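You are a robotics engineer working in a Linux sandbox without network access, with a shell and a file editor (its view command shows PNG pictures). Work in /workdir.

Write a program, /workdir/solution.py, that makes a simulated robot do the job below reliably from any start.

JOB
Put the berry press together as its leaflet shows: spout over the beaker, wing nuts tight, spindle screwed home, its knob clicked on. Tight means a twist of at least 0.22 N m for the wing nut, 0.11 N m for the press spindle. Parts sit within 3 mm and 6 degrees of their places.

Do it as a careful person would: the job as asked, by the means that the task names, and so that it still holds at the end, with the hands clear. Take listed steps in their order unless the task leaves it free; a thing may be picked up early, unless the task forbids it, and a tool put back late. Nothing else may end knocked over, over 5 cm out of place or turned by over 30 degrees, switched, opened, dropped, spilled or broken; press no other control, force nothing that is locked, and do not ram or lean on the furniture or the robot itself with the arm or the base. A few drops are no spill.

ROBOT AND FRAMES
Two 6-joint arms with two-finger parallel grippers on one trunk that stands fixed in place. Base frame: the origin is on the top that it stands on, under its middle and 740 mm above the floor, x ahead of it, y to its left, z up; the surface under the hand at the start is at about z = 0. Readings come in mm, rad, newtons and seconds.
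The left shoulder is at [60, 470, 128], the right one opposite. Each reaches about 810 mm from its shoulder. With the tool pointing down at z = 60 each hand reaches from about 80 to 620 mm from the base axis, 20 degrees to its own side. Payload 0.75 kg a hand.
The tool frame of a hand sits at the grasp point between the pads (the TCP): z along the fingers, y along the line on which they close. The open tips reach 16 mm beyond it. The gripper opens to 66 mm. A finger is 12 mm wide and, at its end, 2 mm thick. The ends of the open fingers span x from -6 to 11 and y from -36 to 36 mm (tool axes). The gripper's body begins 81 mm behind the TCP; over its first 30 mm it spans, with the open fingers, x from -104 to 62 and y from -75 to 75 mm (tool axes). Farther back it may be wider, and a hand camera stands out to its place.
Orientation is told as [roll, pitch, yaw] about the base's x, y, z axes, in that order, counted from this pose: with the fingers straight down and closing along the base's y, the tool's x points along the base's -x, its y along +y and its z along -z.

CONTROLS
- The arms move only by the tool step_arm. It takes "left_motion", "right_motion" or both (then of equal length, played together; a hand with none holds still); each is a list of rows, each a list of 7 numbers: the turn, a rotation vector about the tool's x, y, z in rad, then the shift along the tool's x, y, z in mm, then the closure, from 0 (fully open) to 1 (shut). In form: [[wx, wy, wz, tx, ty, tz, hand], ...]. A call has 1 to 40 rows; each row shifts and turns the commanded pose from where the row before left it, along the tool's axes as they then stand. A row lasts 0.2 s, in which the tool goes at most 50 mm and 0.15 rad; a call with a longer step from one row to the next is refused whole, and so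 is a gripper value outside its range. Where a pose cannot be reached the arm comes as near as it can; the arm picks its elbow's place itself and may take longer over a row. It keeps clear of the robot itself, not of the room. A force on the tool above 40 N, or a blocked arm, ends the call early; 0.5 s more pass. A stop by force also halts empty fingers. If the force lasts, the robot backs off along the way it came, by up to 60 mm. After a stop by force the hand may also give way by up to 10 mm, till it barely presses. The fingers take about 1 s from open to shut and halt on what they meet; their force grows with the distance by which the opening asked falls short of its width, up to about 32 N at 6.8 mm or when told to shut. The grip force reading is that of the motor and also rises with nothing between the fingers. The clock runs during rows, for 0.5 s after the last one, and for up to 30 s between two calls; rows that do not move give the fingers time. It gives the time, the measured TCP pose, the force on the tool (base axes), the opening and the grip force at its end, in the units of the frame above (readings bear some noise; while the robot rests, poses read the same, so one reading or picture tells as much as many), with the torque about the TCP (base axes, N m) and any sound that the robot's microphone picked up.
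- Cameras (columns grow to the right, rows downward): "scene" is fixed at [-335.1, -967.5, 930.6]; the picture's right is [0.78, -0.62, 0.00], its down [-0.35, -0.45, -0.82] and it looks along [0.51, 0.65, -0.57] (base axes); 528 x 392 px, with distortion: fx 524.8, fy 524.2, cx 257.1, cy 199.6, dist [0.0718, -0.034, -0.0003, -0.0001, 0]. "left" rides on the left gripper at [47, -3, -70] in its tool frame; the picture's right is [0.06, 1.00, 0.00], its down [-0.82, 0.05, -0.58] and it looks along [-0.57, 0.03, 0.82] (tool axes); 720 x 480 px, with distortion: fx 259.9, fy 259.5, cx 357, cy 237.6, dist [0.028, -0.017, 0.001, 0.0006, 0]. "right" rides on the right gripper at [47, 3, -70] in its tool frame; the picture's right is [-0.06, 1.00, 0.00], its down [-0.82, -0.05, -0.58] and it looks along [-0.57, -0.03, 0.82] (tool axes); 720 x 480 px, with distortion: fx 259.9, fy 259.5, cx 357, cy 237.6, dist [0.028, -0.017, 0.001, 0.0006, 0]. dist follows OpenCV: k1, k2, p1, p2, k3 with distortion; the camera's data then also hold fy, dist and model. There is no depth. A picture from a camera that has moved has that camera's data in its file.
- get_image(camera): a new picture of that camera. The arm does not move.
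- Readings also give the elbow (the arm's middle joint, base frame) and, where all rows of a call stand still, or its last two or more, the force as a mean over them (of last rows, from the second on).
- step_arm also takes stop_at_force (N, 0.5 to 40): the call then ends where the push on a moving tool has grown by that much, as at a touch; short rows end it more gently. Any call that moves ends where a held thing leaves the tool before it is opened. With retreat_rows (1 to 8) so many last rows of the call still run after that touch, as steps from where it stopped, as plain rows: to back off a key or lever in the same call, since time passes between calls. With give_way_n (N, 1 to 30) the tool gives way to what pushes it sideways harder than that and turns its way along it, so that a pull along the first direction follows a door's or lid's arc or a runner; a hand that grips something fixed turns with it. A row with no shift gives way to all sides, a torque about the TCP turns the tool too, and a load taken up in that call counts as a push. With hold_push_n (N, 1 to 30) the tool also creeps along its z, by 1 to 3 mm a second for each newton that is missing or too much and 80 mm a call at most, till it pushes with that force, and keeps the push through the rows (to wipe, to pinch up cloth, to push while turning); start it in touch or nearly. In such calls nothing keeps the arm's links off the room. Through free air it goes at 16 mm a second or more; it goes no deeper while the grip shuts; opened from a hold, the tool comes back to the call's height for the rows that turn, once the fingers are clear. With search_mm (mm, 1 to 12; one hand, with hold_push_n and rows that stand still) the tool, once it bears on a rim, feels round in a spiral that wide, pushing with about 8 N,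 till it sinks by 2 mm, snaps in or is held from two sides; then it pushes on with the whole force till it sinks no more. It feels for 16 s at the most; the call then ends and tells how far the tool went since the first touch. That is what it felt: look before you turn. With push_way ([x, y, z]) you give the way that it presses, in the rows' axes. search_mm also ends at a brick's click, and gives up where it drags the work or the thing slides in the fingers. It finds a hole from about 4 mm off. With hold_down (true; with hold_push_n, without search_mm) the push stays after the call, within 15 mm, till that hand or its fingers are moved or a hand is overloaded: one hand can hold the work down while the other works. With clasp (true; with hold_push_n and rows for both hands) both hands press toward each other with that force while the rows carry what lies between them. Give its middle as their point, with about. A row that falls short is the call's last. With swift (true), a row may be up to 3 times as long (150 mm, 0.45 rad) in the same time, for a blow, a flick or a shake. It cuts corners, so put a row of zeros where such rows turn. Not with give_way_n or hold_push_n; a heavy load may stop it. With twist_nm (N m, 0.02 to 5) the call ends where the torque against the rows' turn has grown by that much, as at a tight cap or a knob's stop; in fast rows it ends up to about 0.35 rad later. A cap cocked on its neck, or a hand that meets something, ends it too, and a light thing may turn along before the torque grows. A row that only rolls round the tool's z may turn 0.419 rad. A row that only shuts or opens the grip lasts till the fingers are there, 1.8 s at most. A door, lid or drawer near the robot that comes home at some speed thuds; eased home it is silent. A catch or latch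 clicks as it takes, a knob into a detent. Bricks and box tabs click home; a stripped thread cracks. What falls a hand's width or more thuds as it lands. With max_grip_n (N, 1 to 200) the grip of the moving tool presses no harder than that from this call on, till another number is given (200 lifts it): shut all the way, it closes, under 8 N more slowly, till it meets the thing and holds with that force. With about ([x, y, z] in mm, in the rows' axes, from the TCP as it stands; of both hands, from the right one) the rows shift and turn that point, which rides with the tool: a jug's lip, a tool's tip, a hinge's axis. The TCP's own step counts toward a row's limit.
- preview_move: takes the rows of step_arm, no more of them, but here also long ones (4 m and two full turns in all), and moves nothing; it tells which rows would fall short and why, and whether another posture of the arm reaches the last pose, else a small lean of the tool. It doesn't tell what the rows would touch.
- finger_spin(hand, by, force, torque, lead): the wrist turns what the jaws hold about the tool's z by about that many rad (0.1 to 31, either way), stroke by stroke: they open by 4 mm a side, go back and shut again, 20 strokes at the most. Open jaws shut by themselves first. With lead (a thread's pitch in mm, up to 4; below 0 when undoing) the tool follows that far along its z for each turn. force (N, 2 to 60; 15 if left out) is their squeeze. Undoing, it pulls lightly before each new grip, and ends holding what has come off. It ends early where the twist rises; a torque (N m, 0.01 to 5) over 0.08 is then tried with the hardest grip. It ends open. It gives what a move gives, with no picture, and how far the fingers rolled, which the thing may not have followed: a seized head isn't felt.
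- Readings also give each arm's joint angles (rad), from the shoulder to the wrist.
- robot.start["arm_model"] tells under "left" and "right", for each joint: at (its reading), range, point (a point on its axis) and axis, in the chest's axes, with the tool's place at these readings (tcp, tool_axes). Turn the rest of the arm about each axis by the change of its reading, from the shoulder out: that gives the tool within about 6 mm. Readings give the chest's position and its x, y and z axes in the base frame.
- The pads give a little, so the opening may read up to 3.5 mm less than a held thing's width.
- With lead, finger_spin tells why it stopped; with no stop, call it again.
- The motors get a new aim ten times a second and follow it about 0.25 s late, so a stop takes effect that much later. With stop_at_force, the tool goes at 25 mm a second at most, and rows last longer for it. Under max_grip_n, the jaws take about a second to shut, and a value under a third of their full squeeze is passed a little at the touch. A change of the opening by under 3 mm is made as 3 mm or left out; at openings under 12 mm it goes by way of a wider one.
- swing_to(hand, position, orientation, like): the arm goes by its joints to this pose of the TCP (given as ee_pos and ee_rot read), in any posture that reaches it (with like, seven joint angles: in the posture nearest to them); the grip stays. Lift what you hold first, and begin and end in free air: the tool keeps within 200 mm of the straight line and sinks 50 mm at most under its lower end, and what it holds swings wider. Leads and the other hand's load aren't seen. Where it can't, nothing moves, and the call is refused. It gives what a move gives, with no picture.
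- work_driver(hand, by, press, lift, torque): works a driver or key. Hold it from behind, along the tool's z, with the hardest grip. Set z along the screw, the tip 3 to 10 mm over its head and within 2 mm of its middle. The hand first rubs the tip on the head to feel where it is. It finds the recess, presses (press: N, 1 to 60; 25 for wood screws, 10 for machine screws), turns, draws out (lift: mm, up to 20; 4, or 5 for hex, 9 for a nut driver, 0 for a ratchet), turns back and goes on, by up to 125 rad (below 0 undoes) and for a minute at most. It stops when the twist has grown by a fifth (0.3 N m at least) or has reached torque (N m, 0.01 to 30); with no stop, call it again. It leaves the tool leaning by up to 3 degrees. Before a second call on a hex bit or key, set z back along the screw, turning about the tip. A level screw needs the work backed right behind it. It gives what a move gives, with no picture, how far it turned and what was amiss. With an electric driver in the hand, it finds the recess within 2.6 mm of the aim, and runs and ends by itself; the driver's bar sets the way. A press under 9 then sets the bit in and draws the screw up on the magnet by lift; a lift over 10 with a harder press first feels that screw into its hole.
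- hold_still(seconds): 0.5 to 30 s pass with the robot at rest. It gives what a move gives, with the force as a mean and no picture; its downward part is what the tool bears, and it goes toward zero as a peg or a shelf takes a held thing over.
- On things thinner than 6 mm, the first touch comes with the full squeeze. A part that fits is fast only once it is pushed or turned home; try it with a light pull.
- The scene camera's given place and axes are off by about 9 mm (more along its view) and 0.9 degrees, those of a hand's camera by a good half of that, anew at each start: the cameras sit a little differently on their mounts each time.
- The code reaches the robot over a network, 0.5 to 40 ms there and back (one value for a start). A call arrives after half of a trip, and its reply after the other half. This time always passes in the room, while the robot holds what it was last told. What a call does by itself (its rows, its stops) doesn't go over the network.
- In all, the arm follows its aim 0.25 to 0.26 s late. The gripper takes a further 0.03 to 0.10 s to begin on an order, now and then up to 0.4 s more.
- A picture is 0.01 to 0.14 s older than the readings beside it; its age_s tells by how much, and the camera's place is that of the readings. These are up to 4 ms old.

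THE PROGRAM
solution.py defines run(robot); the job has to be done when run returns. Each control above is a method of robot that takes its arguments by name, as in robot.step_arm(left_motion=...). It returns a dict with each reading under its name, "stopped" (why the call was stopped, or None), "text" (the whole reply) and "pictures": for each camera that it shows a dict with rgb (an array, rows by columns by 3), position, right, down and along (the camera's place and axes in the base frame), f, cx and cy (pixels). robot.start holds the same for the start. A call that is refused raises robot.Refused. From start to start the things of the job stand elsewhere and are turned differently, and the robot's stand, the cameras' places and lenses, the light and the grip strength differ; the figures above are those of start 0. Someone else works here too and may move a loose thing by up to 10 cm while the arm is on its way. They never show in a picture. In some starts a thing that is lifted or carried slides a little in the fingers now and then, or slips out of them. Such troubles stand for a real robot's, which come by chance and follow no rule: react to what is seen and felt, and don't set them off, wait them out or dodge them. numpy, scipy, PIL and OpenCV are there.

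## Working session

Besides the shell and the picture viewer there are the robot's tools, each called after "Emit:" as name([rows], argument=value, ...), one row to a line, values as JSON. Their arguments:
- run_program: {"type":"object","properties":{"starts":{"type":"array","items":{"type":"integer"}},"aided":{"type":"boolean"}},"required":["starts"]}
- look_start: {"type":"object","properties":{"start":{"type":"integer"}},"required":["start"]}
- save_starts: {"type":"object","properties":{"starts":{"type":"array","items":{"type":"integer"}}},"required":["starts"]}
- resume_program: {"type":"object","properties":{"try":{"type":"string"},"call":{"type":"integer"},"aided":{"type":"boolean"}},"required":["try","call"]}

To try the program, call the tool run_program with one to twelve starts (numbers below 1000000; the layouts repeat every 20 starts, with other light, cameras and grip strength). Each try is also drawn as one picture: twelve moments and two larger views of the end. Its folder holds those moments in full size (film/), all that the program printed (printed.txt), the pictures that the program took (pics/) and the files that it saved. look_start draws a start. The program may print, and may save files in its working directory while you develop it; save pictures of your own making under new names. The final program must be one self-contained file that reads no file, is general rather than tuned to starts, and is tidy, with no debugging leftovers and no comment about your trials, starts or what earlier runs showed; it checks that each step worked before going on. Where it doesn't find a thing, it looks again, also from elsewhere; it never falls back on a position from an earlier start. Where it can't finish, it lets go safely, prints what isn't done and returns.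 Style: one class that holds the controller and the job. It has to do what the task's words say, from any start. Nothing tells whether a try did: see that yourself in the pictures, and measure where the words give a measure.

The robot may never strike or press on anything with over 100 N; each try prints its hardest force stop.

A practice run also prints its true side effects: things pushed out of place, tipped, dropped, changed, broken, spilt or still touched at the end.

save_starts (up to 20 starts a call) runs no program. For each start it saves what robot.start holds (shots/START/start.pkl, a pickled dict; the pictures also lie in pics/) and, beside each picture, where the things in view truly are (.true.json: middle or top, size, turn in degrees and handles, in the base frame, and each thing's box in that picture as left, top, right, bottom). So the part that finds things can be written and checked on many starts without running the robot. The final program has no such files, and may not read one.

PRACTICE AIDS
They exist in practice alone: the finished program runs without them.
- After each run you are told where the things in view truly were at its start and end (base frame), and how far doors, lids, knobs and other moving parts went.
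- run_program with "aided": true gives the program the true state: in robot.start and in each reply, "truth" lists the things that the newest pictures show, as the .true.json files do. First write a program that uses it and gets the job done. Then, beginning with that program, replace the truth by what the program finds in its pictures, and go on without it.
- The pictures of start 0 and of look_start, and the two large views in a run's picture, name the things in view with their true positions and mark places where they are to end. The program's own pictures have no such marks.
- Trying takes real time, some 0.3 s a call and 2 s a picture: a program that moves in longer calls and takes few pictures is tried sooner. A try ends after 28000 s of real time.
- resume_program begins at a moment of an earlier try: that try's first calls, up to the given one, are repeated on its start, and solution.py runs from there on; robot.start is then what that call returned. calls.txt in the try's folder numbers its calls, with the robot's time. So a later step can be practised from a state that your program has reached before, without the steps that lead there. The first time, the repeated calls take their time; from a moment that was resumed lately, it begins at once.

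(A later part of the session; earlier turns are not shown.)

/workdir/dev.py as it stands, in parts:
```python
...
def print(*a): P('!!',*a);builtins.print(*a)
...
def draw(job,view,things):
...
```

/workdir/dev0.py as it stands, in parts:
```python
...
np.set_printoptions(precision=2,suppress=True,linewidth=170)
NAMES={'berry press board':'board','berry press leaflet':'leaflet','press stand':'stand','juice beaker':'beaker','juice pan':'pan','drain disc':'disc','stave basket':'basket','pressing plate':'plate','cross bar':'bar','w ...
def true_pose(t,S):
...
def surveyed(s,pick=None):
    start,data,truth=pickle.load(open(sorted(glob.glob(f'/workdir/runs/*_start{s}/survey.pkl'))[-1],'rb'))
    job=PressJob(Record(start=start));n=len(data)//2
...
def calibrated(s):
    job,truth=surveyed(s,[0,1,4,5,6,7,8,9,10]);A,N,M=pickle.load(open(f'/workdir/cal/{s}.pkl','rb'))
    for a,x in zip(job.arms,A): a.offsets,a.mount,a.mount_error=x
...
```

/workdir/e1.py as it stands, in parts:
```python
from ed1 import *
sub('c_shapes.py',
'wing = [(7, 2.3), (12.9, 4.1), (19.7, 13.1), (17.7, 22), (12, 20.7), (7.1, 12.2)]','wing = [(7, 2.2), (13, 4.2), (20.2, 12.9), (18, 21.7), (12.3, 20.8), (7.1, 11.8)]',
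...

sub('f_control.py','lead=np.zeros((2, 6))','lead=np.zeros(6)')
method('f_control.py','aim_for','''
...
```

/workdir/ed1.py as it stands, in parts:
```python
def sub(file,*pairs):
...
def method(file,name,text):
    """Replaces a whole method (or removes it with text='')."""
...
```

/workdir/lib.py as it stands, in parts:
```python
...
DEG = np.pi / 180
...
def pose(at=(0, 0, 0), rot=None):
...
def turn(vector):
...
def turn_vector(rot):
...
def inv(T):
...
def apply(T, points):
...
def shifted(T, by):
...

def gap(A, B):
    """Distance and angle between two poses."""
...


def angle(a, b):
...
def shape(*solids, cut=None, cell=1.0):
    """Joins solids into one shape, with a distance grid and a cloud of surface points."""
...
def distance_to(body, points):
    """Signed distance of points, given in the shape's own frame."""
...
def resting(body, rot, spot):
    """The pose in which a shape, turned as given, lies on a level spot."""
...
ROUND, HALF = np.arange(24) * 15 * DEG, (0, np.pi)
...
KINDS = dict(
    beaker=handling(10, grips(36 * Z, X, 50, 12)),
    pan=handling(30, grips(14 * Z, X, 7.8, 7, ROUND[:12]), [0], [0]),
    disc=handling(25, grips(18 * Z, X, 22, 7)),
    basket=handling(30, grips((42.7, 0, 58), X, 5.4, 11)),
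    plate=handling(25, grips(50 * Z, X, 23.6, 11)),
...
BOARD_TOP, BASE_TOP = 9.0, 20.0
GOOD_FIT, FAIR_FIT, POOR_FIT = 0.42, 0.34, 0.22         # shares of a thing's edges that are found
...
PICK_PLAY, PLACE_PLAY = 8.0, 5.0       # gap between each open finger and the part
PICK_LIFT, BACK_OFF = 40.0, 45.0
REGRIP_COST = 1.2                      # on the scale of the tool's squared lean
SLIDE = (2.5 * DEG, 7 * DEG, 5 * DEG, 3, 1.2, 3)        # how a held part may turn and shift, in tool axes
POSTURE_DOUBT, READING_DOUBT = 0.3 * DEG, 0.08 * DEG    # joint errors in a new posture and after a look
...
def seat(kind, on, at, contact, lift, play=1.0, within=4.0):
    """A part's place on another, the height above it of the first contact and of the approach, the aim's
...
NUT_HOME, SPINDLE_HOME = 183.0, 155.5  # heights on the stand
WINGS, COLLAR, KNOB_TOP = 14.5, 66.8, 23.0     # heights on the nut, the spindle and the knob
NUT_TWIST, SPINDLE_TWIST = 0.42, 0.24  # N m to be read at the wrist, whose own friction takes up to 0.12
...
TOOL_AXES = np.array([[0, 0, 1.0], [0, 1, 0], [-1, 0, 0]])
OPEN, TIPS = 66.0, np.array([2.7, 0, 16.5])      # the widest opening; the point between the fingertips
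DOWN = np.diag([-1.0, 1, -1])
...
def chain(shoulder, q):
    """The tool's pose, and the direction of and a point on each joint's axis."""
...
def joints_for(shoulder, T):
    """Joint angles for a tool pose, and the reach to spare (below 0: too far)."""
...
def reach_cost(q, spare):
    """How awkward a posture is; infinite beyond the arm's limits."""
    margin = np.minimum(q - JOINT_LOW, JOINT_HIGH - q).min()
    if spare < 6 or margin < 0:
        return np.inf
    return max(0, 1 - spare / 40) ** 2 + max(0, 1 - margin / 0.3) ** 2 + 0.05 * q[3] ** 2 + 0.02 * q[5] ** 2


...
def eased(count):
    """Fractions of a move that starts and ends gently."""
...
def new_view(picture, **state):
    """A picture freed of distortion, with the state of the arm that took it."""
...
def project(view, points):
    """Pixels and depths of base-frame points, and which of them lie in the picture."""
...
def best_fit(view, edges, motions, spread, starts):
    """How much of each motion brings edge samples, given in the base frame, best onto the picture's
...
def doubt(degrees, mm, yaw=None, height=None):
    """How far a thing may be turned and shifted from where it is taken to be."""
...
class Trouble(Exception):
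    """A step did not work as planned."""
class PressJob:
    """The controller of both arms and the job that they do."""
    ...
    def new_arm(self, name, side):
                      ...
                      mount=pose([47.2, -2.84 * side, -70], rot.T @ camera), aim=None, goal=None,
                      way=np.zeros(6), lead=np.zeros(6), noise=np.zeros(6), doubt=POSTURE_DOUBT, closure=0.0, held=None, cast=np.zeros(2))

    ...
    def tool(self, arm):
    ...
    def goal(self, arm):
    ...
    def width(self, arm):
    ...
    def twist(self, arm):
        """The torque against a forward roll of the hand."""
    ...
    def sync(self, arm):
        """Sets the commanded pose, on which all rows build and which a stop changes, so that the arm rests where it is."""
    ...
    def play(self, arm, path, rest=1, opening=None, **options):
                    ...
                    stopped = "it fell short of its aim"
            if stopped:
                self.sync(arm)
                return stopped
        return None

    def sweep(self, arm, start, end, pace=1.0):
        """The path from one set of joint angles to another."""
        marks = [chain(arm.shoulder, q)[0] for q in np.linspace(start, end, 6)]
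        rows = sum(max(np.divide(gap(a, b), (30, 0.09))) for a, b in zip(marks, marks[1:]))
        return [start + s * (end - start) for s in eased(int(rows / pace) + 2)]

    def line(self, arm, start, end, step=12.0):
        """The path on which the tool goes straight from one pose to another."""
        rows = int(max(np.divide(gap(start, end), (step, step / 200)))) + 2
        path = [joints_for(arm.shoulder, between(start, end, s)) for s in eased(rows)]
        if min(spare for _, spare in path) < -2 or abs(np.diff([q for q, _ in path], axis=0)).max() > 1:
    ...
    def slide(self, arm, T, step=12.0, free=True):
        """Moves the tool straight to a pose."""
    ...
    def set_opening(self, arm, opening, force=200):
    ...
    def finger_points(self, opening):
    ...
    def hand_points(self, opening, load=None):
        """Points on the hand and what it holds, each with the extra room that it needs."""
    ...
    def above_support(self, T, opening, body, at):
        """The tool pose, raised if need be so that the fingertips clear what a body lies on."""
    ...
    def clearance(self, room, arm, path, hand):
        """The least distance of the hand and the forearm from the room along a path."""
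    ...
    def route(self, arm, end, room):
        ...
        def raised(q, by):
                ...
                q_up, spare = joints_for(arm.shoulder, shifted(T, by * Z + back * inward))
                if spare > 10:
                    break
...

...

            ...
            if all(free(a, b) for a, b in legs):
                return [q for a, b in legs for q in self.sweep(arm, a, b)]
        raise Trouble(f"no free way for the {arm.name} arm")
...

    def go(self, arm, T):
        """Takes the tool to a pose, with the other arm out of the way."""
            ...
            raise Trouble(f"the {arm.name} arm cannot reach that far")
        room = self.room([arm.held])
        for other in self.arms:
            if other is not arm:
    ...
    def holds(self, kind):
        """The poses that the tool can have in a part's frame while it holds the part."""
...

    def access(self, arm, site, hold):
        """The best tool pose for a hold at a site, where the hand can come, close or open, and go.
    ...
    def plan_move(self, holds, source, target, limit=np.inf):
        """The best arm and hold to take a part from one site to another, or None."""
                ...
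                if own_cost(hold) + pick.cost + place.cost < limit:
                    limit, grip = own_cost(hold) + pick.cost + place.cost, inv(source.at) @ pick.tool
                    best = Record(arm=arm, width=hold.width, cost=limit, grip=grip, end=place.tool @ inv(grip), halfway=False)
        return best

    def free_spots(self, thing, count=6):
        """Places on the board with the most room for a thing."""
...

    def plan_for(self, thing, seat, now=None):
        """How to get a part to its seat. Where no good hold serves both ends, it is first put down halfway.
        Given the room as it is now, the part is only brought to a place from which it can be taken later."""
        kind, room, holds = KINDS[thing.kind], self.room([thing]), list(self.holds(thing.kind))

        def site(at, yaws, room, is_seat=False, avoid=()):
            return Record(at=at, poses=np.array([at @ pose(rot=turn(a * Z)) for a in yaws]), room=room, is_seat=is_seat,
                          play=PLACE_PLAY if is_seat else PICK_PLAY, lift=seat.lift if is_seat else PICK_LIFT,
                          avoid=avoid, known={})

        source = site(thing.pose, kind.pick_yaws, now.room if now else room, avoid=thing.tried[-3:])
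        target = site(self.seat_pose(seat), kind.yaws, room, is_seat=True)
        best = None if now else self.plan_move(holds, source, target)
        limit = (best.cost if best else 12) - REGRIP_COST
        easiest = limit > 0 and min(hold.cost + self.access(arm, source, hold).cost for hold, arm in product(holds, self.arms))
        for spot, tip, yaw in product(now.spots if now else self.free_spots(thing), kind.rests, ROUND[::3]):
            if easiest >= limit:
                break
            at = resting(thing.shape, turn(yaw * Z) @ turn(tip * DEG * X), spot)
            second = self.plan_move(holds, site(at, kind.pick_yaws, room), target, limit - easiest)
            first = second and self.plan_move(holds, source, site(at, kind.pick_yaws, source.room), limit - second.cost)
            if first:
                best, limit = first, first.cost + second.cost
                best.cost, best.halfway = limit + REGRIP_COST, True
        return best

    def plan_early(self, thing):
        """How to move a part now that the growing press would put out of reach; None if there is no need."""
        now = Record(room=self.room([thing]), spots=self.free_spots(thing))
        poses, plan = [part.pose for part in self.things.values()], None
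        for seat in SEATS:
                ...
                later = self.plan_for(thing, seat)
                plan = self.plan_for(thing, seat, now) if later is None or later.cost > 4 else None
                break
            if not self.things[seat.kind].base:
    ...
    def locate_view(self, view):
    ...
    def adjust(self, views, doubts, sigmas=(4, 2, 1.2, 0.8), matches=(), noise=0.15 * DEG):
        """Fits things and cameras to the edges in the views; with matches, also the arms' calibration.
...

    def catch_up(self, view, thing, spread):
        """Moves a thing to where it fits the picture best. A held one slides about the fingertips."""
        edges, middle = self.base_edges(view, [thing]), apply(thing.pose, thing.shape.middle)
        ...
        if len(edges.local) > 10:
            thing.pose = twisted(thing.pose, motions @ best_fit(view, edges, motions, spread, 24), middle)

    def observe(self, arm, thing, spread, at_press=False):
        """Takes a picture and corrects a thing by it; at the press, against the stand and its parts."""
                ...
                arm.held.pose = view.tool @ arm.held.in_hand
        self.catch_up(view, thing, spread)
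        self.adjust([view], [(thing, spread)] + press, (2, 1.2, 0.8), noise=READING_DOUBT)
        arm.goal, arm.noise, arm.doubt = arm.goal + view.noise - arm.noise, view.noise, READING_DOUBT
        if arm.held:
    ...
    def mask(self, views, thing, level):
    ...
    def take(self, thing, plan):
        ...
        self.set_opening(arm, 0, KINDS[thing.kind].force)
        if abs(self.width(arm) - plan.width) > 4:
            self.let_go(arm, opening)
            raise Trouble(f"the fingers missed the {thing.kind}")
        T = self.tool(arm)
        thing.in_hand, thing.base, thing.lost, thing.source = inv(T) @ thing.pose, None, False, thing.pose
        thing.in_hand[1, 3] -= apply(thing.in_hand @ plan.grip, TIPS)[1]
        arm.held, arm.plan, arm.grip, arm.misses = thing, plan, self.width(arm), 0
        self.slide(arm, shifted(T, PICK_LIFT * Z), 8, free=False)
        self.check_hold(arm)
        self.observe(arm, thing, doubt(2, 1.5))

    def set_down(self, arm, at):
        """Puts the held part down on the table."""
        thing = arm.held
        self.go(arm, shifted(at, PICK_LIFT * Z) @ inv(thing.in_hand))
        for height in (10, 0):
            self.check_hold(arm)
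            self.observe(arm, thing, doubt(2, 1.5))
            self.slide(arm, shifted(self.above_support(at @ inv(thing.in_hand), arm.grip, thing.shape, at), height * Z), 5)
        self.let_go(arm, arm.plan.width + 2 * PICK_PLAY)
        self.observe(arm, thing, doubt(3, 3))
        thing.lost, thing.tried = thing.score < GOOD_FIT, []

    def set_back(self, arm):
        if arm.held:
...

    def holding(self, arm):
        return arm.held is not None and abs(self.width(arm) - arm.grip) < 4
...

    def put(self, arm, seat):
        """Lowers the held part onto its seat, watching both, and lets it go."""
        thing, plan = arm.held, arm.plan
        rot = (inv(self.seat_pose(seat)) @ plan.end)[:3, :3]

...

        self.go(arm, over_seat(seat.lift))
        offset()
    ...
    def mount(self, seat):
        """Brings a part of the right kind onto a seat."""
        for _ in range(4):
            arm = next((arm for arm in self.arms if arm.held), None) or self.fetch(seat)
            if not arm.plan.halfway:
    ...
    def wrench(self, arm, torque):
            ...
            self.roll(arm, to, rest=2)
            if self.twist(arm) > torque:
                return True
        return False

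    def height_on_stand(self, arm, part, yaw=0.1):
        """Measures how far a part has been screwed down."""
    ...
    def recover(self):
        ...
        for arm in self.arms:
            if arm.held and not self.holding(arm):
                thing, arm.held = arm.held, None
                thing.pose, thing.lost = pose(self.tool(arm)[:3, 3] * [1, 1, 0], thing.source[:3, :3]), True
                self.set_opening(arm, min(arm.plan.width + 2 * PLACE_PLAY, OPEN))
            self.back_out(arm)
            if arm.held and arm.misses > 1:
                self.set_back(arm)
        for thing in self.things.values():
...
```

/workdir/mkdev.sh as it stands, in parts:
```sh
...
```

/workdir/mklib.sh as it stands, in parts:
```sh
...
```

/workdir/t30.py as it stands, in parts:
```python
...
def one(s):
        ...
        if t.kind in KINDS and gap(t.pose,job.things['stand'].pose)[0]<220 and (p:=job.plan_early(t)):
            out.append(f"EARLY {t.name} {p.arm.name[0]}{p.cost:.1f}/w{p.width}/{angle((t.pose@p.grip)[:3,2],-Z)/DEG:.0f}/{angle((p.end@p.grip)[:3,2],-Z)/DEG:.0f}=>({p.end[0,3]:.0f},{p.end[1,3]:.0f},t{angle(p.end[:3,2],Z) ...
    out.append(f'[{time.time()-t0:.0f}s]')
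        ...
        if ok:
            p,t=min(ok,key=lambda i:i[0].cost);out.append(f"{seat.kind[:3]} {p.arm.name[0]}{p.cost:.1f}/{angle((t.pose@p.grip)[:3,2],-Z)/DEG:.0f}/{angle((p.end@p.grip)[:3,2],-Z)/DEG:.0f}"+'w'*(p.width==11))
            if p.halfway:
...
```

```bash
cd /workdir && cat > t42.py <<'E'
from dev0 import *
import sys
s=0
start=pickle.load(open(f'/workdir/shots/{s}/start.pkl','rb'));job=PressJob(Record(start=start));F=pickle.load(open(f'cal/found{s}.pkl','rb'))
for n,T in F.items(): job.things['other nut' if n=='nut2' else n].pose=T
th=max((job.things['nut'],job.things['other nut']),key=lambda t:t.pose[0,3]);print(th.pose, job.things['board'].pose)
room=job.room([th]);out=[]
for hold in job.holds('nut'):
  for a in HALF:
    T=th.pose@pose(rot=turn(a*Z))@hold.tool
    if T[2,2]>0: continue
    for arm in job.arms:
        st=[joints_for(arm.shoulder,S) for S in (T,shifted(T,40*Z),shifted(T,-45*T[:3,2]))]
        if min(x[1] for x in st)<0: continue
        hand=job.hand_points(min(hold.width+16,66));pts=apply(T,hand[:,:3]);d=distance_to(room,pts)-hand[:,3]
        out.append((job.clearance(room,arm,[st[0][0]],hand),hold.width,arm.name,round(angle(T[:3,2],-Z)/DEG),[round(x[1]) for x in st],[round(reach_cost(*x),1) for x in st],pts[d.argmin()].round(),hand[d.argmin()].round()))
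for o in sorted(out,key=lambda o:-o[0])[:14]: print(*o)
E
python3 t42.py
```

```text
[[ -0.82   0.56  -0.14 505.94]
 [ -0.28  -0.17   0.94 -29.38]
 [  0.5    0.81   0.3   10.01]
 [  0.     0.     0.     1.  ]] [[  1.     0.     0.   347.47]
 [ -0.     1.    -0.   -72.92]
 [ -0.     0.     1.    -0.19]
 [  0.     0.     0.     1.  ]]
0.66357421875 11 right 18 [13, 6, 14] [np.float64(0.7), inf, np.float64(0.5)] [504. -39.  13.] [  6. -14.  12.   0.]
0.001708984375 11 right 18 [18, 10, 19] [np.float64(0.6), np.float64(0.8), np.float64(0.4)] [501. -40.  13.] [-3. 14. 12.  0.]
-0.10097503662109375 11 right 22 [44, 37, 52] [np.float64(0.0), np.float64(0.0), np.float64(0.0)] [437. -75.  87.] [ 56. -16. -81.   1.]
-1.5635337829589844 11 right 22 [49, 41, 56] [np.float64(0.1), np.float64(0.1), np.float64(0.1)] [435. -78.  85.] [-54.  19. -81.   1.]
-1.7698135375976562 11 right 19 [33, 26, 38] [np.float64(0.2), np.float64(0.3), np.float64(0.1)] [432. -80.  90.] [-64.  19. -81.   1.]
-1.7698135375976562 11 right 19 [33, 26, 38] [np.float64(0.2), np.float64(0.3), np.float64(0.1)] [432. -80.  90.] [-64.  19. -81.   1.]
-1.8638801574707031 11 right 19 [29, 21, 33] [np.float64(0.1), np.float64(0.2), np.float64(0.0)] [445. -76.  93.] [ 56. -16. -81.   1.]
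-1.8638801574707031 11 right 19 [29, 21, 33] [np.float64(0.1), np.float64(0.2), np.float64(0.0)] [445. -76.  93.] [ 56. -16. -81.   1.]
-5.325624465942383 16.4 left 61 [124, 123, 162] [np.float64(1.4), inf, np.float64(1.1)] [431.  16.  17.] [-23. -44. -54.   1.]
-5.325624465942383 16.4 left 61 [124, 123, 162] [np.float64(1.4), inf, np.float64(1.1)] [431.  16.  17.] [-23. -44. -54.   1.]
-5.706650257110596 16.4 left 56 [111, 109, 145] [np.float64(1.3), inf, np.float64(1.1)] [422.  19.  16.] [  6.  50. -66.   1.]
-5.706650257110596 16.4 left 56 [111, 109, 145] [np.float64(1.3), inf, np.float64(1.1)] [422.  19.  16.] [  6.  50. -66.   1.]
-5.742432594299316 16.4 left 57 [116, 114, 152] [inf, inf, inf] [427.   6.  16.] [-16. -45. -56.   1.]
-5.742432594299316 16.4 left 57 [116, 114, 152] [inf, inf, inf] [427.   6.  16.] [-16. -45. -56.   1.]
```

```bash
cd /workdir && grep -h -B5 -A1 "left the tool" runs/022_start1/replies.txt runs/010_start0/replies.txt runs/011_start0/replies.txt | cut -c1-200; grep -h "!!" runs/022_start*/log.txt | cut -c1-150 | uniq -c; grep -h -B3 "thud" runs/*/replies.txt | cut -c1-200
```

```text
207 get_image {'camera': 'right'} None None None F None T None w None None 
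208 step_arm {'right_motion': 7} 392.7 [322.8, -250.6, 45.0] [0.085, -0.333, 1.427] F [-3.6, -3.2, 0.8] T [-0.1, 0.11, 0.12] w 45.6 0.1 []
209 get_image {'camera': 'right'} None None None F None T None w None None 
210 step_arm {'right_motion': 6} 394.7 [323.0, -249.2, 33.3] [0.083, -0.333, 1.414] F [0.4, -1.0, 4.8] T [-0.1, 0.05, 0.07] w 45.6 0.0 []
211 step_arm {'right_motion': 4, 'max_grip_n': 30} 396.4 [324.1, -249.6, 33.4] [0.082, -0.337, 1.416] F [0.1, -0.8, 7.8] T [-0.27, -0.23, 0.03] w 29.6 33.0 []
212 step_arm {'right_motion': 8} 398.6 [321.6, -247.4, 70.9] [0.089, -0.349, 1.424] F [0.3, 1.4, -0.1] T [-0.04, 0.03, 0.04] w 0.0 25.7 ['stopped in row 7 (right hand): the held thing left the tool; t
213 step_arm {'right_motion': 2, 'max_grip_n': 200} 401.5 [321.6, -247.5, 70.9] [0.089, -0.349, 1.427] F [0.6, -0.4, 0.1] T [-0.04, -0.06, 0.02] w 40.1 0.0 []
--
191 step_arm {'right_motion': 9} 359.1 [366.7, -156.0, 208.7] [-0.21, -0.028, 1.981] F [3.8, 3.3, 2.4] T [-0.14, 0.12, 0.0] w 49.9 0.1 []
192 step_arm {'right_motion': 2} 360.1 [368.2, -156.7, 211.3] [-0.216, -0.04, 1.977] F [2.6, 3.5, -0.8] T [-0.15, 0.05, 0.0] w 49.9 0.1 []
193 step_arm {'right_motion': 2} 361.0 [368.3, -156.7, 211.7] [-0.216, -0.04, 1.977] F [0.6, -0.1, -2.0] T [0.04, -0.12, 0.0] w 49.9 0.1 []
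194 get_image {'camera': 'right'} None None None F None T None w None None 
195 step_arm {'right_motion': 4, 'max_grip_n': 10} 365.6 [371.0, -157.3, 215.6] [-0.227, -0.05, 1.971] F [5.3, 4.3, 0.1] T [0.03, 0.04, 0.01] w 8.5 20.2 []
196 step_arm {'right_motion': 24, 'twist_nm': 0.12} 374.7 [367.5, -152.4, 216.5] [0.234, 0.061, -1.164] F [-0.7, -1.7, -1.3] T [0.06, -0.14, 0.0] w 0.0 25.1 ['stopped in row 24 (right hand): the held 
197 get_image {'camera': 'right'} None None None F None T None w None None 
--
191 get_image {'camera': 'right'} None None None F None T None w None None 
192 step_arm {'right_motion': 8} 358.0 [371.8, -156.9, 227.0] [-0.225, -0.009, 2.127] F [4.4, 4.7, 3.4] T [-0.18, 0.11, -0.03] w 49.9 0.0 []
193 step_arm {'right_motion': 2} 358.9 [371.4, -157.4, 223.9] [-0.22, -0.009, 2.126] F [4.8, 4.6, 2.6] T [-0.14, 0.08, 0.01] w 49.9 0.1 []
194 get_image {'camera': 'right'} None None None F None T None w None None 
195 step_arm {'right_motion': 4, 'max_grip_n': 10} 361.4 [371.8, -157.8, 222.5] [-0.221, -0.01, 2.12] F [4.7, 6.1, 0.5] T [-0.19, 0.13, 0.04] w 38.4 8.1 []
196 step_arm {'right_motion': 24, 'twist_nm': 0.12} 367.1 [370.7, -158.9, 223.3] [0.22, 0.014, -1.026] F [0.4, 2.4, -0.9] T [0.1, -0.14, 0.02] w 19.5 0.1 ['stopped in row 24 (right hand): the held thi
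197 get_image {'camera': 'right'} None None None F None T None w None None 
      1 !! The disc needs another try: the disc does not sit in its place
      1 !! The bar needs another try: the right arm was stopped: stopped in row 7 (right hand): the held thing left the tool; the commanded pose is now the me
      2 !! The bar needs another try: the bar does not go onto its seat
      1 !! The nut needs another try: the left arm was stopped: it fell short of its aim
      1 !! The pan needs another try: the pan is not where it was
      1 !! The nut needs another try: the nut has slipped in the fingers
      1 !! The nut needs another try: the right arm was stopped: it fell short of its aim
      7 !! The nut needs another try: no grip takes the nut to its seat
      1 !! Stopped, as the nut could not be fitted. Not done: nut, spindle, knob
      1 !! The nut needs another try: the wing nut does not tighten
      1 !! The spindle needs another try: the spindle does not sit in its place
      1 !! The spindle needs another try: the spindle is not where it was
272 get_image {'camera': 'right'} None None None F None T None w None None 
273 step_arm {'right_motion': 5} 528.8 [147.3, -43.5, 220.6] [-0.639, -1.049, 2.168] F [-0.2, 0.6, 2.9] T [0.02, -0.05, -0.08] w 34.7 17.3 []
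274 step_arm {'right_motion': 26} 534.5 [141.7, -42.7, 219.7] [-0.616, -1.056, 2.163] F [-0.8, -2.0, 0.6] T [0.06, 0.06, 0.09] w 34.7 17.1 []
275 step_arm {'right_motion': 2, 'max_grip_n': 200} 537.3 [143.1, -42.9, 220.0] [-0.628, -1.049, 2.171] F [-1.4, -1.7, 1.1] T [-0.02, -0.09, -0.08] w 49.7 0.1 ['heard: thud']
```

```bash
cd /workdir && cat ed1.py && cp -r src src_024 && cat > e2.py <<'E'
from ed1 import *
sub('d_arm','''    if spare < 6 or margin < 0:
        return np.inf
    return max(0, 1 - spare / 40) ** 2 + max(0, 1 - margin / 0.3) ** 2''','''    if spare < 10 or margin < 0:
        return np.inf
    return 1.5 * max(0, 1 - spare / 45) ** 2 + max(0, 1 - margin / 0.3) ** 2''')
sub('f_control','doubt=POSTURE_DOUBT, closure=0.0,','doubt=POSTURE_DOUBT, pace=1.0, closure=0.0,',
'''            if stopped:
                self.sync(arm)
''','''            if stopped:
                if "passed its limit" in stopped:
                    arm.pace = max(0.6 * arm.pace, 0.3)
                self.sync(arm)
''')
method('f_control','sweep','''    def sweep(self, arm, start, end, pace=1.0):
        """The path from one set of joint angles to another. It slows down where the arm is nearly straight,
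        since the motors' effort reads as a great force there."""
        shares = np.linspace(0, 1, 7)
        marks = [chain(arm.shoulder, start + share * (end - start))[0] for share in shares]
        speeds = np.sqrt(np.clip([joints_for(arm.shoulder, T)[1] / 90 for T in marks], 0.1, 1))
        lengths = [max(*np.divide(gap(a, b), (30, 0.09)), 1e-3) for a, b in zip(marks, marks[1:])]
        rows = np.r_[0, np.cumsum(lengths / np.minimum(speeds[1:], speeds[:-1]))]
        return [start + share * (end - start) for share in np.interp(rows[-1] * eased(int(rows[-1] / pace) + 2), rows, shares)]
''')
sub('g_plan','if spare > 10:','if spare > 35:','for q in self.sweep(arm, a, b)]','for q in self.sweep(arm, a, b, arm.pace)]',
'''    def go(self, arm, T):''','''    def go(self, arm, T, room=None):''','''        room = self.room([arm.held])
        for other''','''        room = room or self.room([arm.held])
        for other''',
'inv(source.at) @ pick.tool','inv(source.poses[0]) @ pick.tool',
'''                    best = Record(arm=arm, width=hold.width, cost=limit, grip=grip, end=place.tool @ inv(grip), halfway=False)
''','''                    best = Record(arm=arm, width=hold.width, cost=limit, grip=grip, end=place.tool @ inv(grip),
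                                  halfway=False, rough=False)
''')
sub('g_plan','''    def access(self, arm, site, hold):''','''    def pinches(self, thing):
        """Like holds, but from any side: the part turns in the closing fingers and comes to lie there anyhow."""
        ways = KINDS[thing.kind].grips
        for yaw, lean in product(ROUND, range(-70, 71, 10)):
            rot = turn(yaw * Z) @ turn(lean * DEG * Y) @ DOWN
            T = inv(thing.pose) @ pose(apply(thing.pose, ways[0].at) + 4 * rot[:, 2], rot) @ pose(-TIPS)
            skew = min(angle(T[:3, 1], side * way.across) for way in ways for side in (1, -1))
            for opening in (28, 38, 48, 58):
                if distance_to(thing.shape, apply(T, self.finger_points(opening))).min() > 3:
                    yield Record(tool=T, width=opening - 2 * PICK_PLAY, cost=2 * skew ** 2, loose=np.inf)
                    break

    def site(self, poses, room, seat=None, avoid=()):
        """Where a part is taken or left: the poses that it may have there, and tool poses that have failed."""
        return Record(poses=np.array(poses), room=room, is_seat=seat is not None, avoid=avoid, known={},
                      play=PLACE_PLAY if seat else PICK_PLAY, lift=seat.lift if seat else PICK_LIFT)

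    def access(self, arm, site, hold):''')
method('g_plan','plan_for','''    def plan_for(self, thing, seat, now=None):
        """How to get a part to its seat. Where no good hold serves both ends, it is first put down halfway.
        Given the room as it is now, the part is only brought to a place from which it can be taken later."""
        kind, room, holds = KINDS[thing.kind], self.room([thing]), list(self.holds(thing.kind))
        spots = now.spots if now else self.free_spots(thing)
        source = self.site(spun(thing.pose, kind.pick_yaws), now.room if now else room, avoid=thing.tried[-3:])
        target = self.site(spun(self.seat_pose(seat), kind.yaws), room, seat)
        best = None if now else self.plan_move(holds, source, target)
        limit = (best.cost if best else ROUGH_COST) - REGRIP_COST
        easiest = limit > 0 and min(hold.cost + self.access(arm, source, hold).cost for hold, arm in product(holds, self.arms))
        for spot, tip, yaw in product(spots, kind.rests, ROUND[::3]):
            if easiest >= limit:
                break
            poses = spun(resting(thing.shape, turn(yaw * Z) @ turn(tip * DEG * X), spot), kind.pick_yaws)
            second = self.plan_move(holds, self.site(poses, room), target, limit - easiest)
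            first = second and self.plan_move(holds, source, self.site(poses, source.room), limit - second.cost)
            if first:
                best, limit = first, first.cost + second.cost
                best.cost, best.halfway = limit + REGRIP_COST, True
        return best or self.plan_rough(thing, source.room, spots)

    def plan_rough(self, thing, room, spots):
        """How to pinch a part that no proper hold reaches, and to leave it where there is more room."""
        poses = [resting(thing.shape, turn(yaw * Z) @ thing.pose[:3, :3], spot) for spot in spots for yaw in ROUND[::2]]
        source = self.site([thing.pose], room, avoid=thing.tried[-3:])
        plan = poses and self.plan_move(list(self.pinches(thing)), source, self.site(poses, room))
        if plan:
            plan.cost, plan.halfway, plan.rough = plan.cost + ROUGH_COST, True, True
        return plan or None
''')
sub('g_plan','''                plan = self.plan_for(thing, seat, now) if later is None or later.cost > 4 else None
''','''                if later is None or later.cost > 4:
                    plan = self.plan_for(thing, seat, now)
                if plan and plan.rough and later and not later.rough:
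                    plan = None
''')
sub('a_geom','def gap(A, B):','''def spun(T, yaws):
    """A pose turned about its own z axis by each of some angles."""
    return [T @ pose(rot=turn(yaw * Z)) for yaw in yaws]


def gap(A, B):''')
sub('c_shapes','REGRIP_COST = 1.2                      #','REGRIP_COST, ROUGH_COST = 1.2, 12.0    #','WINGS, COLLAR, KNOB_TOP = 14.5,','WINGS, COLLAR, KNOB_TOP = 13.0,')

sub('h_see','''    def catch_up(self, view, thing, spread):
        """Moves a thing to where it fits the picture best. A held one slides about the fingertips."""''','''    def catch_up(self, view, thing, spread, wide):
        """Moves a thing to where it fits the picture best. A held one slides about the fingertips."""''',
'best_fit(view, edges, motions, spread, 24)','best_fit(view, edges, motions, wide * spread, 24 * wide)',
'''        self.catch_up(view, thing, spread)
        self.adjust([view], [(thing, spread)] + press, (2, 1.2, 0.8), noise=READING_DOUBT)
''','''        for wide in (1, 2, 3):
            self.catch_up(view, thing, spread, wide)
            self.adjust([view], [(thing, spread)] + press, (2, 1.2, 0.8), noise=READING_DOUBT)
            if arm.held is not thing or thing.score > 0.72 * arm.usual_score:
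                break
''')

sub('j_job','''        if abs(self.width(arm) - plan.width) > 4:
''','''        if self.width(arm) < EMPTY or abs(self.width(arm) - plan.width) > 4 and not plan.rough:
''','''        thing.in_hand, thing.base, thing.lost, thing.source = inv(T) @ thing.pose, None, False, thing.pose
''','''        thing.in_hand, thing.base, thing.lost = inv(T) @ thing.pose, None, plan.rough
        thing.source = plan.end if plan.rough else thing.pose
''','''        arm.held, arm.plan, arm.grip, arm.misses = thing, plan, self.width(arm), 0
        self.slide(arm, shifted(T, PICK_LIFT * Z), 8, free=False)
        self.check_hold(arm)
        self.observe(arm, thing, doubt(2, 1.5))
''','''        arm.held, arm.plan, arm.grip, arm.usual_score, arm.misses = thing, plan, self.width(arm), thing.score, 0
        self.slide(arm, shifted(T, PICK_LIFT * Z), 8, free=False)
        if not plan.rough:
            self.track(arm)

    def track(self, arm, at_press=False):
        """Measures anew how the held part lies in the hand."""
        thing, grip = arm.held, arm.plan.grip
        held = abs(self.width(arm) - arm.grip) < 4
        if held:
            self.observe(arm, thing, doubt(1.5, 1), at_press)
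        if not held or thing.score < 0.6 * arm.usual_score:
            thing.lost, thing.in_hand = True, inv(grip)
            raise Trouble(f"the {thing.kind} has slipped in the fingers")
        if KINDS[thing.kind].pick_yaws is ROUND:
            thing.in_hand = thing.in_hand @ pose(rot=turn(-turn_vector(grip @ thing.in_hand)[2] * Z))
''')
method('j_job','set_down','''    def set_down(self, arm, at):
        """Puts the held part down on the table. If it is not known how it lies in the hand, it is let go just above."""
        thing = arm.held
        self.go(arm, shifted(at, PICK_LIFT * Z) @ inv(thing.in_hand))
        for height in (10, 3 * thing.lost):
            if not thing.lost:
                self.track(arm)
            self.slide(arm, shifted(self.above_support(at @ inv(thing.in_hand), arm.grip, thing.shape, at), height * Z), 5)
        self.let_go(arm, arm.plan.width + 2 * PICK_PLAY)
        if not thing.lost:
            self.observe(arm, thing, doubt(3, 3))
        thing.lost, thing.tried = thing.lost or thing.score < GOOD_FIT, []
''')
s=open('src/j_job.py').read();i=s.index('    def holding(');j=s.index('    def put(');open('src/j_job.py','w').write(s[:i]+s[j:])
sub('j_job','''        thing, plan = arm.held, arm.plan
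        rot =''','''        thing, plan, room = arm.held, arm.plan, self.room([arm.held])
        rot =''','''            self.check_hold(arm)
            self.observe(arm, thing, doubt(1.5, 1), at_press=True)
            return apply(inv(self.seat_pose(seat)), thing.pose[:3, 3])
''','''            self.track(arm, at_press=True)
            q, spare = joints_for(arm.shoulder, over_seat(0))
            if spare < 4 or self.clearance(room, arm, [q], self.hand_points(arm.grip)) < -1:
                arm.misses += 2
                raise Trouble(f"the {thing.kind} has turned too far in the fingers")
            return apply(inv(self.seat_pose(seat)), thing.pose[:3, 3])
''','self.go(arm, over_seat(seat.lift))','self.go(arm, over_seat(seat.lift), room)','''        for _ in range(4):
            arm = next(''','''        for _ in range(6):
            arm = next(''',
'''            if self.twist(arm) > torque:
                return True
''','''            if self.twist(arm) > torque:
                return True
            if gap(self.tool(arm), self.goal(arm))[0] > 6:
                break
''','''            if arm.held and not self.holding(arm):
                thing, arm.held = arm.held, None
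                thing.pose, thing.lost = pose(self.tool(arm)[:3, 3] * [1, 1, 0], thing.source[:3, :3]), True
                self.set_opening(arm, min(arm.plan.width + 2 * PLACE_PLAY, OPEN))
            self.back_out(arm)
            if arm.held and arm.misses > 1:
''','''            if arm.held and self.width(arm) < EMPTY:
                thing, arm.held = arm.held, None
                below = (self.tool(arm) @ thing.in_hand)[:3, 3] * [1, 1, 0]
                thing.lost = np.linalg.norm((below - arm.plan.end[:3, 3])[:2]) > 12
                thing.pose = resting(thing.shape, thing.source[:3, :3], below + BOARD_TOP * Z) if thing.lost else arm.plan.end
            self.back_out(arm)
            if arm.held and (arm.held.lost or arm.misses > 1):
''')
sub('d_arm','OPEN, TIPS = 66.0, np.array([2.7, 0, 16.5])      # the widest opening; the point between the fingertips','''OPEN, EMPTY = 66.0, 1.5                # the widest opening, and the widest with nothing in the shut fingers
TIPS = np.array([2.7, 0, 16.5])        # the point between the fingertips''')
E
python3 e2.py && sh mkdev.sh && sed -n '/^def resting/,/^def /p' lib.py | head; grep -n "check_hold\|holding" lib.py
```

```text
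def sub(file,*pairs):
    p='/workdir/src/'+file;s=open(p).read()
    for a,b in zip(pairs[::2],pairs[1::2]):
        assert s.count(a)==1,(file,s.count(a),a[:70]);s=s.replace(a,b)
    open(p,'w').write(s)
def method(file,name,text):
    """Replaces a whole method (or removes it with text='')."""
    import re
    p='/workdir/src/'+file;s=open(p).read()
    m=re.search(r'^    def %s\(.*?(?=^    def |^    # ---|^\S|\Z)'%name,s,re.S|re.M);assert m,name
    tail=m.group(0)[len(m.group(0).rstrip('\n')):]
    s=s[:m.start()]+(text.strip('\n')+tail if text else '')+s[m.end():];open(p,'w').write(s)
1439:        self.check_hold(arm)
1447:            self.check_hold(arm)
1458:    def holding(self, arm):
1461:    def check_hold(self, arm):
1462:        if not self.holding(arm):
1474:            self.check_hold(arm)
1689:            if arm.held and not self.holding(arm):Traceback (most recent call last):
  File "/workdir/e2.py", line 2, in <module>
    sub('d_arm','''    if spare < 6 or margin < 0:
    ~~~^^^^^^^^^^^^^^^^^^^^^^^^^^^^^^^^^^^^^^^^^^^
            return np.inf
            ^^^^^^^^^^^^^
        return max(0, 1 - spare / 40) ** 2 + max(0, 1 - margin / 0.3) ** 2''','''    if spare < 10 or margin < 0:
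        ^^^^^^^^^^^^^^^^^^^^^^^^^^^^^^^^^^^^^^^^^^^^^^^^^^^^^^^^^^^^^^^^^^^^^^^^^^^^^^^^^^^^^^^^^^^^^^^^^^^^^^^^^
            return np.inf
            ^^^^^^^^^^^^^
        return 1.5 * max(0, 1 - spare / 45) ** 2 + max(0, 1 - margin / 0.3) ** 2''')
        ^^^^^^^^^^^^^^^^^^^^^^^^^^^^^^^^^^^^^^^^^^^^^^^^^^^^^^^^^^^^^^^^^^^^^^^^^^^^
  File "/workdir/ed1.py", line 2, in sub
    p='/workdir/src/'+file;s=open(p).read()
                             ~~~~^^^
FileNotFoundError: [Errno 2] No such file or directory: '/workdir/src/d_arm'
```

```bash
cd /workdir && sed -i "s#p='/workdir/src/'+file;#p='/workdir/src/'+file.removesuffix('.py')+'.py';#" ed1.py && python3 e2.py && sh mkdev.sh && grep -n "check_hold\|holding" lib.py; cat > t43.py <<'E'
from replay import *
run='024_start25'
for rec in stream(run):
    if rec[0] not in (200,202,210): continue
    job,arm,th=restore(run,rec);arm.usual_score=.61;t=time.time()
    job.observe(arm,th,rec[4],rec[5]);print(rec[0],th.score,angle(th.pose[:3,2],Z)/DEG,true(th,rec[6])['tilt'],centre(th)-true(th,rec[6])['centre'],time.time()-t)
E
python3 t43.py; cat t23.py | head -40
```

```text
200 0.5536473396797085 15.409292326589327 15 [ 1.9 -0.7 -0.8] 1.018693447113037
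202 0.5687742555734214 13.985991705873934 14 [ 1.8 -0.1 -0.3] 0.8626651763916016
210 0.36898144989914905 9.125472317365059 14 [  2.3 -12.1  -0.9] 1.392059326171875
import os;os.environ['OMP_NUM_THREADS']='1'
from dev0 import *
import sys
cv2.setNumThreads(1)
ORDER='board leaflet stand bar basket beaker block disc pan plate knob nut nut2 spindle'.split()
def one(s):
    job,truth=calibrated(s);out=[];t0=time.time()
    for n in ORDER: job.things[n]=Record(name=n,kind=n.rstrip('2'),shape=job.shapes[n.rstrip('2')],pose=None,base=None)
    for n in ORDER:
        th=job.things[n];t=time.time();r=job.find(th,job.views,*([[0]] if n in('board','leaflet') else []))
        if n=='board': job.balance_colours(job.views)
        if th.pose is None: out.append(f'\n   BAD {n} none\n');continue
        c=apply(th.pose,th.shape.middle);T=[u for u in truth if NAMES[u['name']]==th.kind]
        if not T: out.append(f'{n}:? {th.score:.2f}');continue
        u=min(T,key=lambda u:np.linalg.norm(c-u['centre']));e=c-u['centre'];bad=np.linalg.norm(e)>(16 if n not in('leaflet','board') else 25) or abs(angle(th.pose[:3,2],Z)/DEG-u['tilt'])>8
        wrong=[d for d in job.debug if np.linalg.norm(d[4]-c)>30]
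        line=f"{n[:3]} {100*r:.0f}"+(f"/{100*max([d[3] for d in wrong]):.0f}" if wrong else '')+""
        if bad or V: line=f"\n   {'BAD ' if bad else ''}{line} e{e} tilt {angle(th.pose[:3,2],Z)/DEG:.0f}/{u['tilt']} {time.time()-t:.1f}s "+' '.join(f'({a:.2f},{b:.2f},c{cf:.2f},{np.linalg.norm(p-u["centre"]):.0f},s{np.linalg.norm((q-u["centre"])[:2]):.0f})' for a,b,cf,_,p,q in job.debug[:10])+'\n' * (not V)
        out.append(line)
    pickle.dump({n:t.pose for n,t in job.things.items()},open(f'cal/found{s}.pkl','wb'))
    return f'{s} ({time.time()-t0:.0f}s): '+' '.join(out)
if __name__=='__main__':
    from multiprocessing import Pool
    V=sys.argv[1]=='v'
    with Pool(2) as p:
        for r in p.imap(one,[int(a) for a in sys.argv[2:]]): print(r,flush=True)
```

```bash
cd /workdir && python3 - <<'E'
s=open('t30.py').read()
s=s.replace('''out.append(f"EARLY {t.name}''','''out.append(f"EARLY{'-ROUGH'*p.rough} {t.name}''').replace("""+'w'*(p.width==11))""","""+'w'*(p.width==11)+'ROUGH'*p.rough+f"s{min(joints_for(p.arm.shoulder,T@p.grip)[1] for T in (t.pose,p.end)):.0f}")""")
open('t30.py','w').write(s)
E
time python3 t30.py 0 5 13 16
```

```text
0 103s EARLY nut r6.9/w40/11/10=>(237,-392,t90) EARLY-ROUGH other nut r14.5/w32.0/30/30=>(230,48,t73) [48s] bea l0.3/14/15s37 pan l1.2/35/35s46 dis r0.6/25/25s42 bas r0.0/0/0s68 pla r0.0/5/5s65 bar r0.2/10/10s58 nut r3.4/40/50s261 =>(458,-392,t0) r0.7/25/25 nut l6.3/30/70s141 =>(229,158,t0) r0.7/25/25 spi l1.1/35/45s58 kno r0.3/19/20s62
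5 71s EARLY-ROUGH basket r12.2/w12.0/10/10=>(418,-122,t0) [18s] bea l0.1/15/5s135 pan l0.0/5/5s99 dis l0.0/1/0s79 bas r12.0/0/0ROUGHs90 =>(418,-122,t0) r12.0/0/0H pla r0.9/30/30s40 bar r1.2/40/40s43 nut l1.6/1/0s268 =>(240,281,t0) l0.1/0/0 nut r3.0/39/45s90 =>(452,-238,t0) r0.5/20/20 spi l1.5/24/60s203 kno r1.2/34/40s32
13 91s EARLY other nut r6.8/w40/2/0=>(356,-155,t90) [37s] bea l0.0/1/0s70 pan l0.1/0/0s108 dis l0.0/0/0s104 bas r0.0/5/5s58 pla r0.1/14/15s69 bar r0.3/15/15s51 nut r2.8/45/45s107 =>(315,-184,t0) r0.2/5/5 nut l5.9/28/70s64 **spindle NONE** kno r0.4/24/25s53
16 68s EARLY-ROUGH basket r12.3/w12.0/10/10=>(403,-120,t0) [17s] bea l0.1/14/10s162 pan l0.1/0/0s84 dis l0.8/32/35s68 bas r12.0/0/0ROUGHs90 =>(403,-120,t0) r12.0/0/0H pla r0.9/29/30s42 bar r1.3/40/40s42 nut r5.0/42/45s113 =>(341,-238,t0) r2.5/50/50 nut r3.2/49/45s80 =>(461,-234,t0) r0.5/20/20 spi l2.1/2/80s80 kno l0.1/8/15s48
real	3m4.490s
user	5m18.508s
sys	0m32.067s
```

```bash
cd /workdir && cat > e3.py <<'E'
from ed1 import *
sub('d_arm','if spare < 10 or margin < 0:','if spare < 6 or margin < 0:')
method('g_plan','plan_rough','''    def plan_rough(self, thing, room, spots):
        """How to pinch a part that no proper hold reaches, and to leave it where there is more room."""
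        source, pinches, best = self.site([thing.pose], room, avoid=thing.tried[-3:]), list(self.pinches(thing)), None
        for spot in spots:
            poses = [resting(thing.shape, turn(yaw * Z) @ thing.pose[:3, :3], spot) for yaw in ROUND]
            best = self.plan_move(pinches, source, self.site(poses, room), best.cost - 0.5 if best else np.inf) or best
        if best:
            best.cost, best.halfway, best.rough = best.cost + ROUGH_COST, True, True
        return best
''')
E
python3 e3.py; sh mkdev.sh; cat > t44.py <<'E'
import os;os.environ['OMP_NUM_THREADS']='1'
from dev0 import *
import sys
def cal(s):
    start,data,truth=pickle.load(open(sorted(glob.glob(f'/workdir/runs/*_start{s}/survey.pkl'))[-1],'rb'))
    job=PressJob(Record(start=start));n=len(data)//2;views=[]
    for i,d in enumerate(data):
        if i%n not in [0,1,4,5,6,7,8,9,10]: continue
        rgb=cv2.imdecode(d['rgb'],1);K=d['K'];v=new_view(dict(rgb=rgb,f=K[0,0],fy=K[1,1],cx=K[0,2],cy=K[1,2],dist=d['dist']),arm=job.arms[d['arm']=='right'],read=d['read'],noise=np.zeros(6),opening=d['opening']);views.append(v)
    A,N,M=pickle.load(open(f'/workdir/cal/{s}.pkl','rb'))
    for a,x in zip(job.arms,A): a.offsets,a.mount,_=x
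    for v,n in zip(views,N): v.noise=n;job.locate_view(v)
    F=pickle.load(open(f'cal/found{s}.pkl','rb'))
    for n,T in F.items(): job.things['other nut' if n=='nut2' else n].pose=T
    job.mask(views,job.things['board'],0);job.balance_colours(views)
    T=[]
    for t in truth+true_things(s):
        if t['name'] in NAMES and not any(u['name']==t['name'] and np.linalg.norm(np.subtract(u['centre'],t['centre']))<10 for u in T): T.append(t)
    return job,views,T
if __name__=='__main__':
    from replay import draw
    job,views,T=cal(13);th=job.things['spindle'];print(th.pose[:3,3],job.things['leaflet'].pose[:3,3]);t=[t for t in T if 'press spindle' in t['name']][0];print(t)
    th.pose=None;job.mask(views,th,12);print(job.likely_spots(th,views,12))
    r=job.find(th,views);print(r,th.score,apply(th.pose,th.shape.middle))
    th.pose=true_pose(t,job.shapes);job.mask(views,th,12);r=job.rate(th,views);print(r,th.score,apply(th.pose,th.shape.middle))
    ims=[]
    for v in job.best_views(views,np.array(t['centre']),6):
        u,w=project(v,[t['centre']])[0][0].astype(int);im=cv2.copyMakeBorder(draw(job,v,[]),80,80,80,80,0)[w:w+160,u:u+160];ims.append(cv2.resize(im,None,fx=2,fy=2))
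    cv2.imwrite('v/a.png',np.hstack(ims))
E
time python3 t44.py
```

```text
[516.9 546.8   0.5] [609.9 390.3  -0.8]
{'name': 'press spindle', 'centre': [395.0, 489.0, 13.0], 'size': [30.0, 30.0, 90.0], 'yaw': 141.0, 'tilt': 80, 'foot_top_z': [-16.0, 41.0]}
[[ 322. -130.    0.]
 [ 232. -148.    0.]
 [ 256.  302.    0.]
 [ 364. -262.    0.]
 [ 412.   68.    0.]
 [ 256. -274.    0.]
 [ 412.  494.    0.]
 [ 526.  536.    0.]
 [ 310. -622.    0.]
 [ 508.  290.    0.]
 [ 694. -640.    0.]
 [ 526. -124.    0.]]
0.5117950994111659 0.48903228171881774 [403.3 486.4  11.3]
0.4999944261537534 0.4999944261537534 [403.  486.6  10.7]
real	0m35.024s
user	0m34.839s
sys	0m0.408s
```

View /workdir/v/a.png

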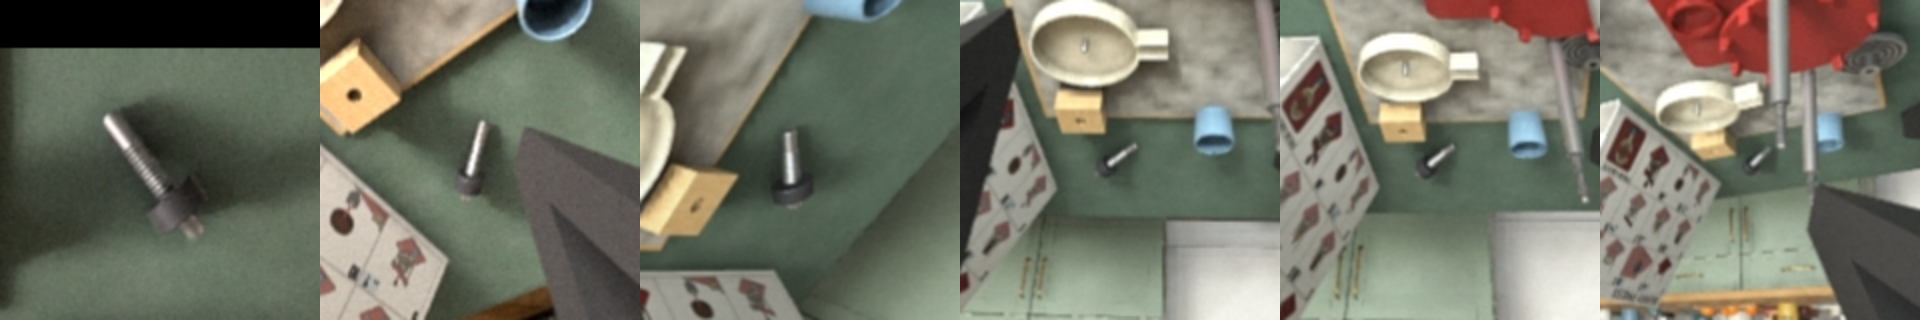

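```bash
cd /workdir
sh mkdev.sh
```

```text
(no output)
```

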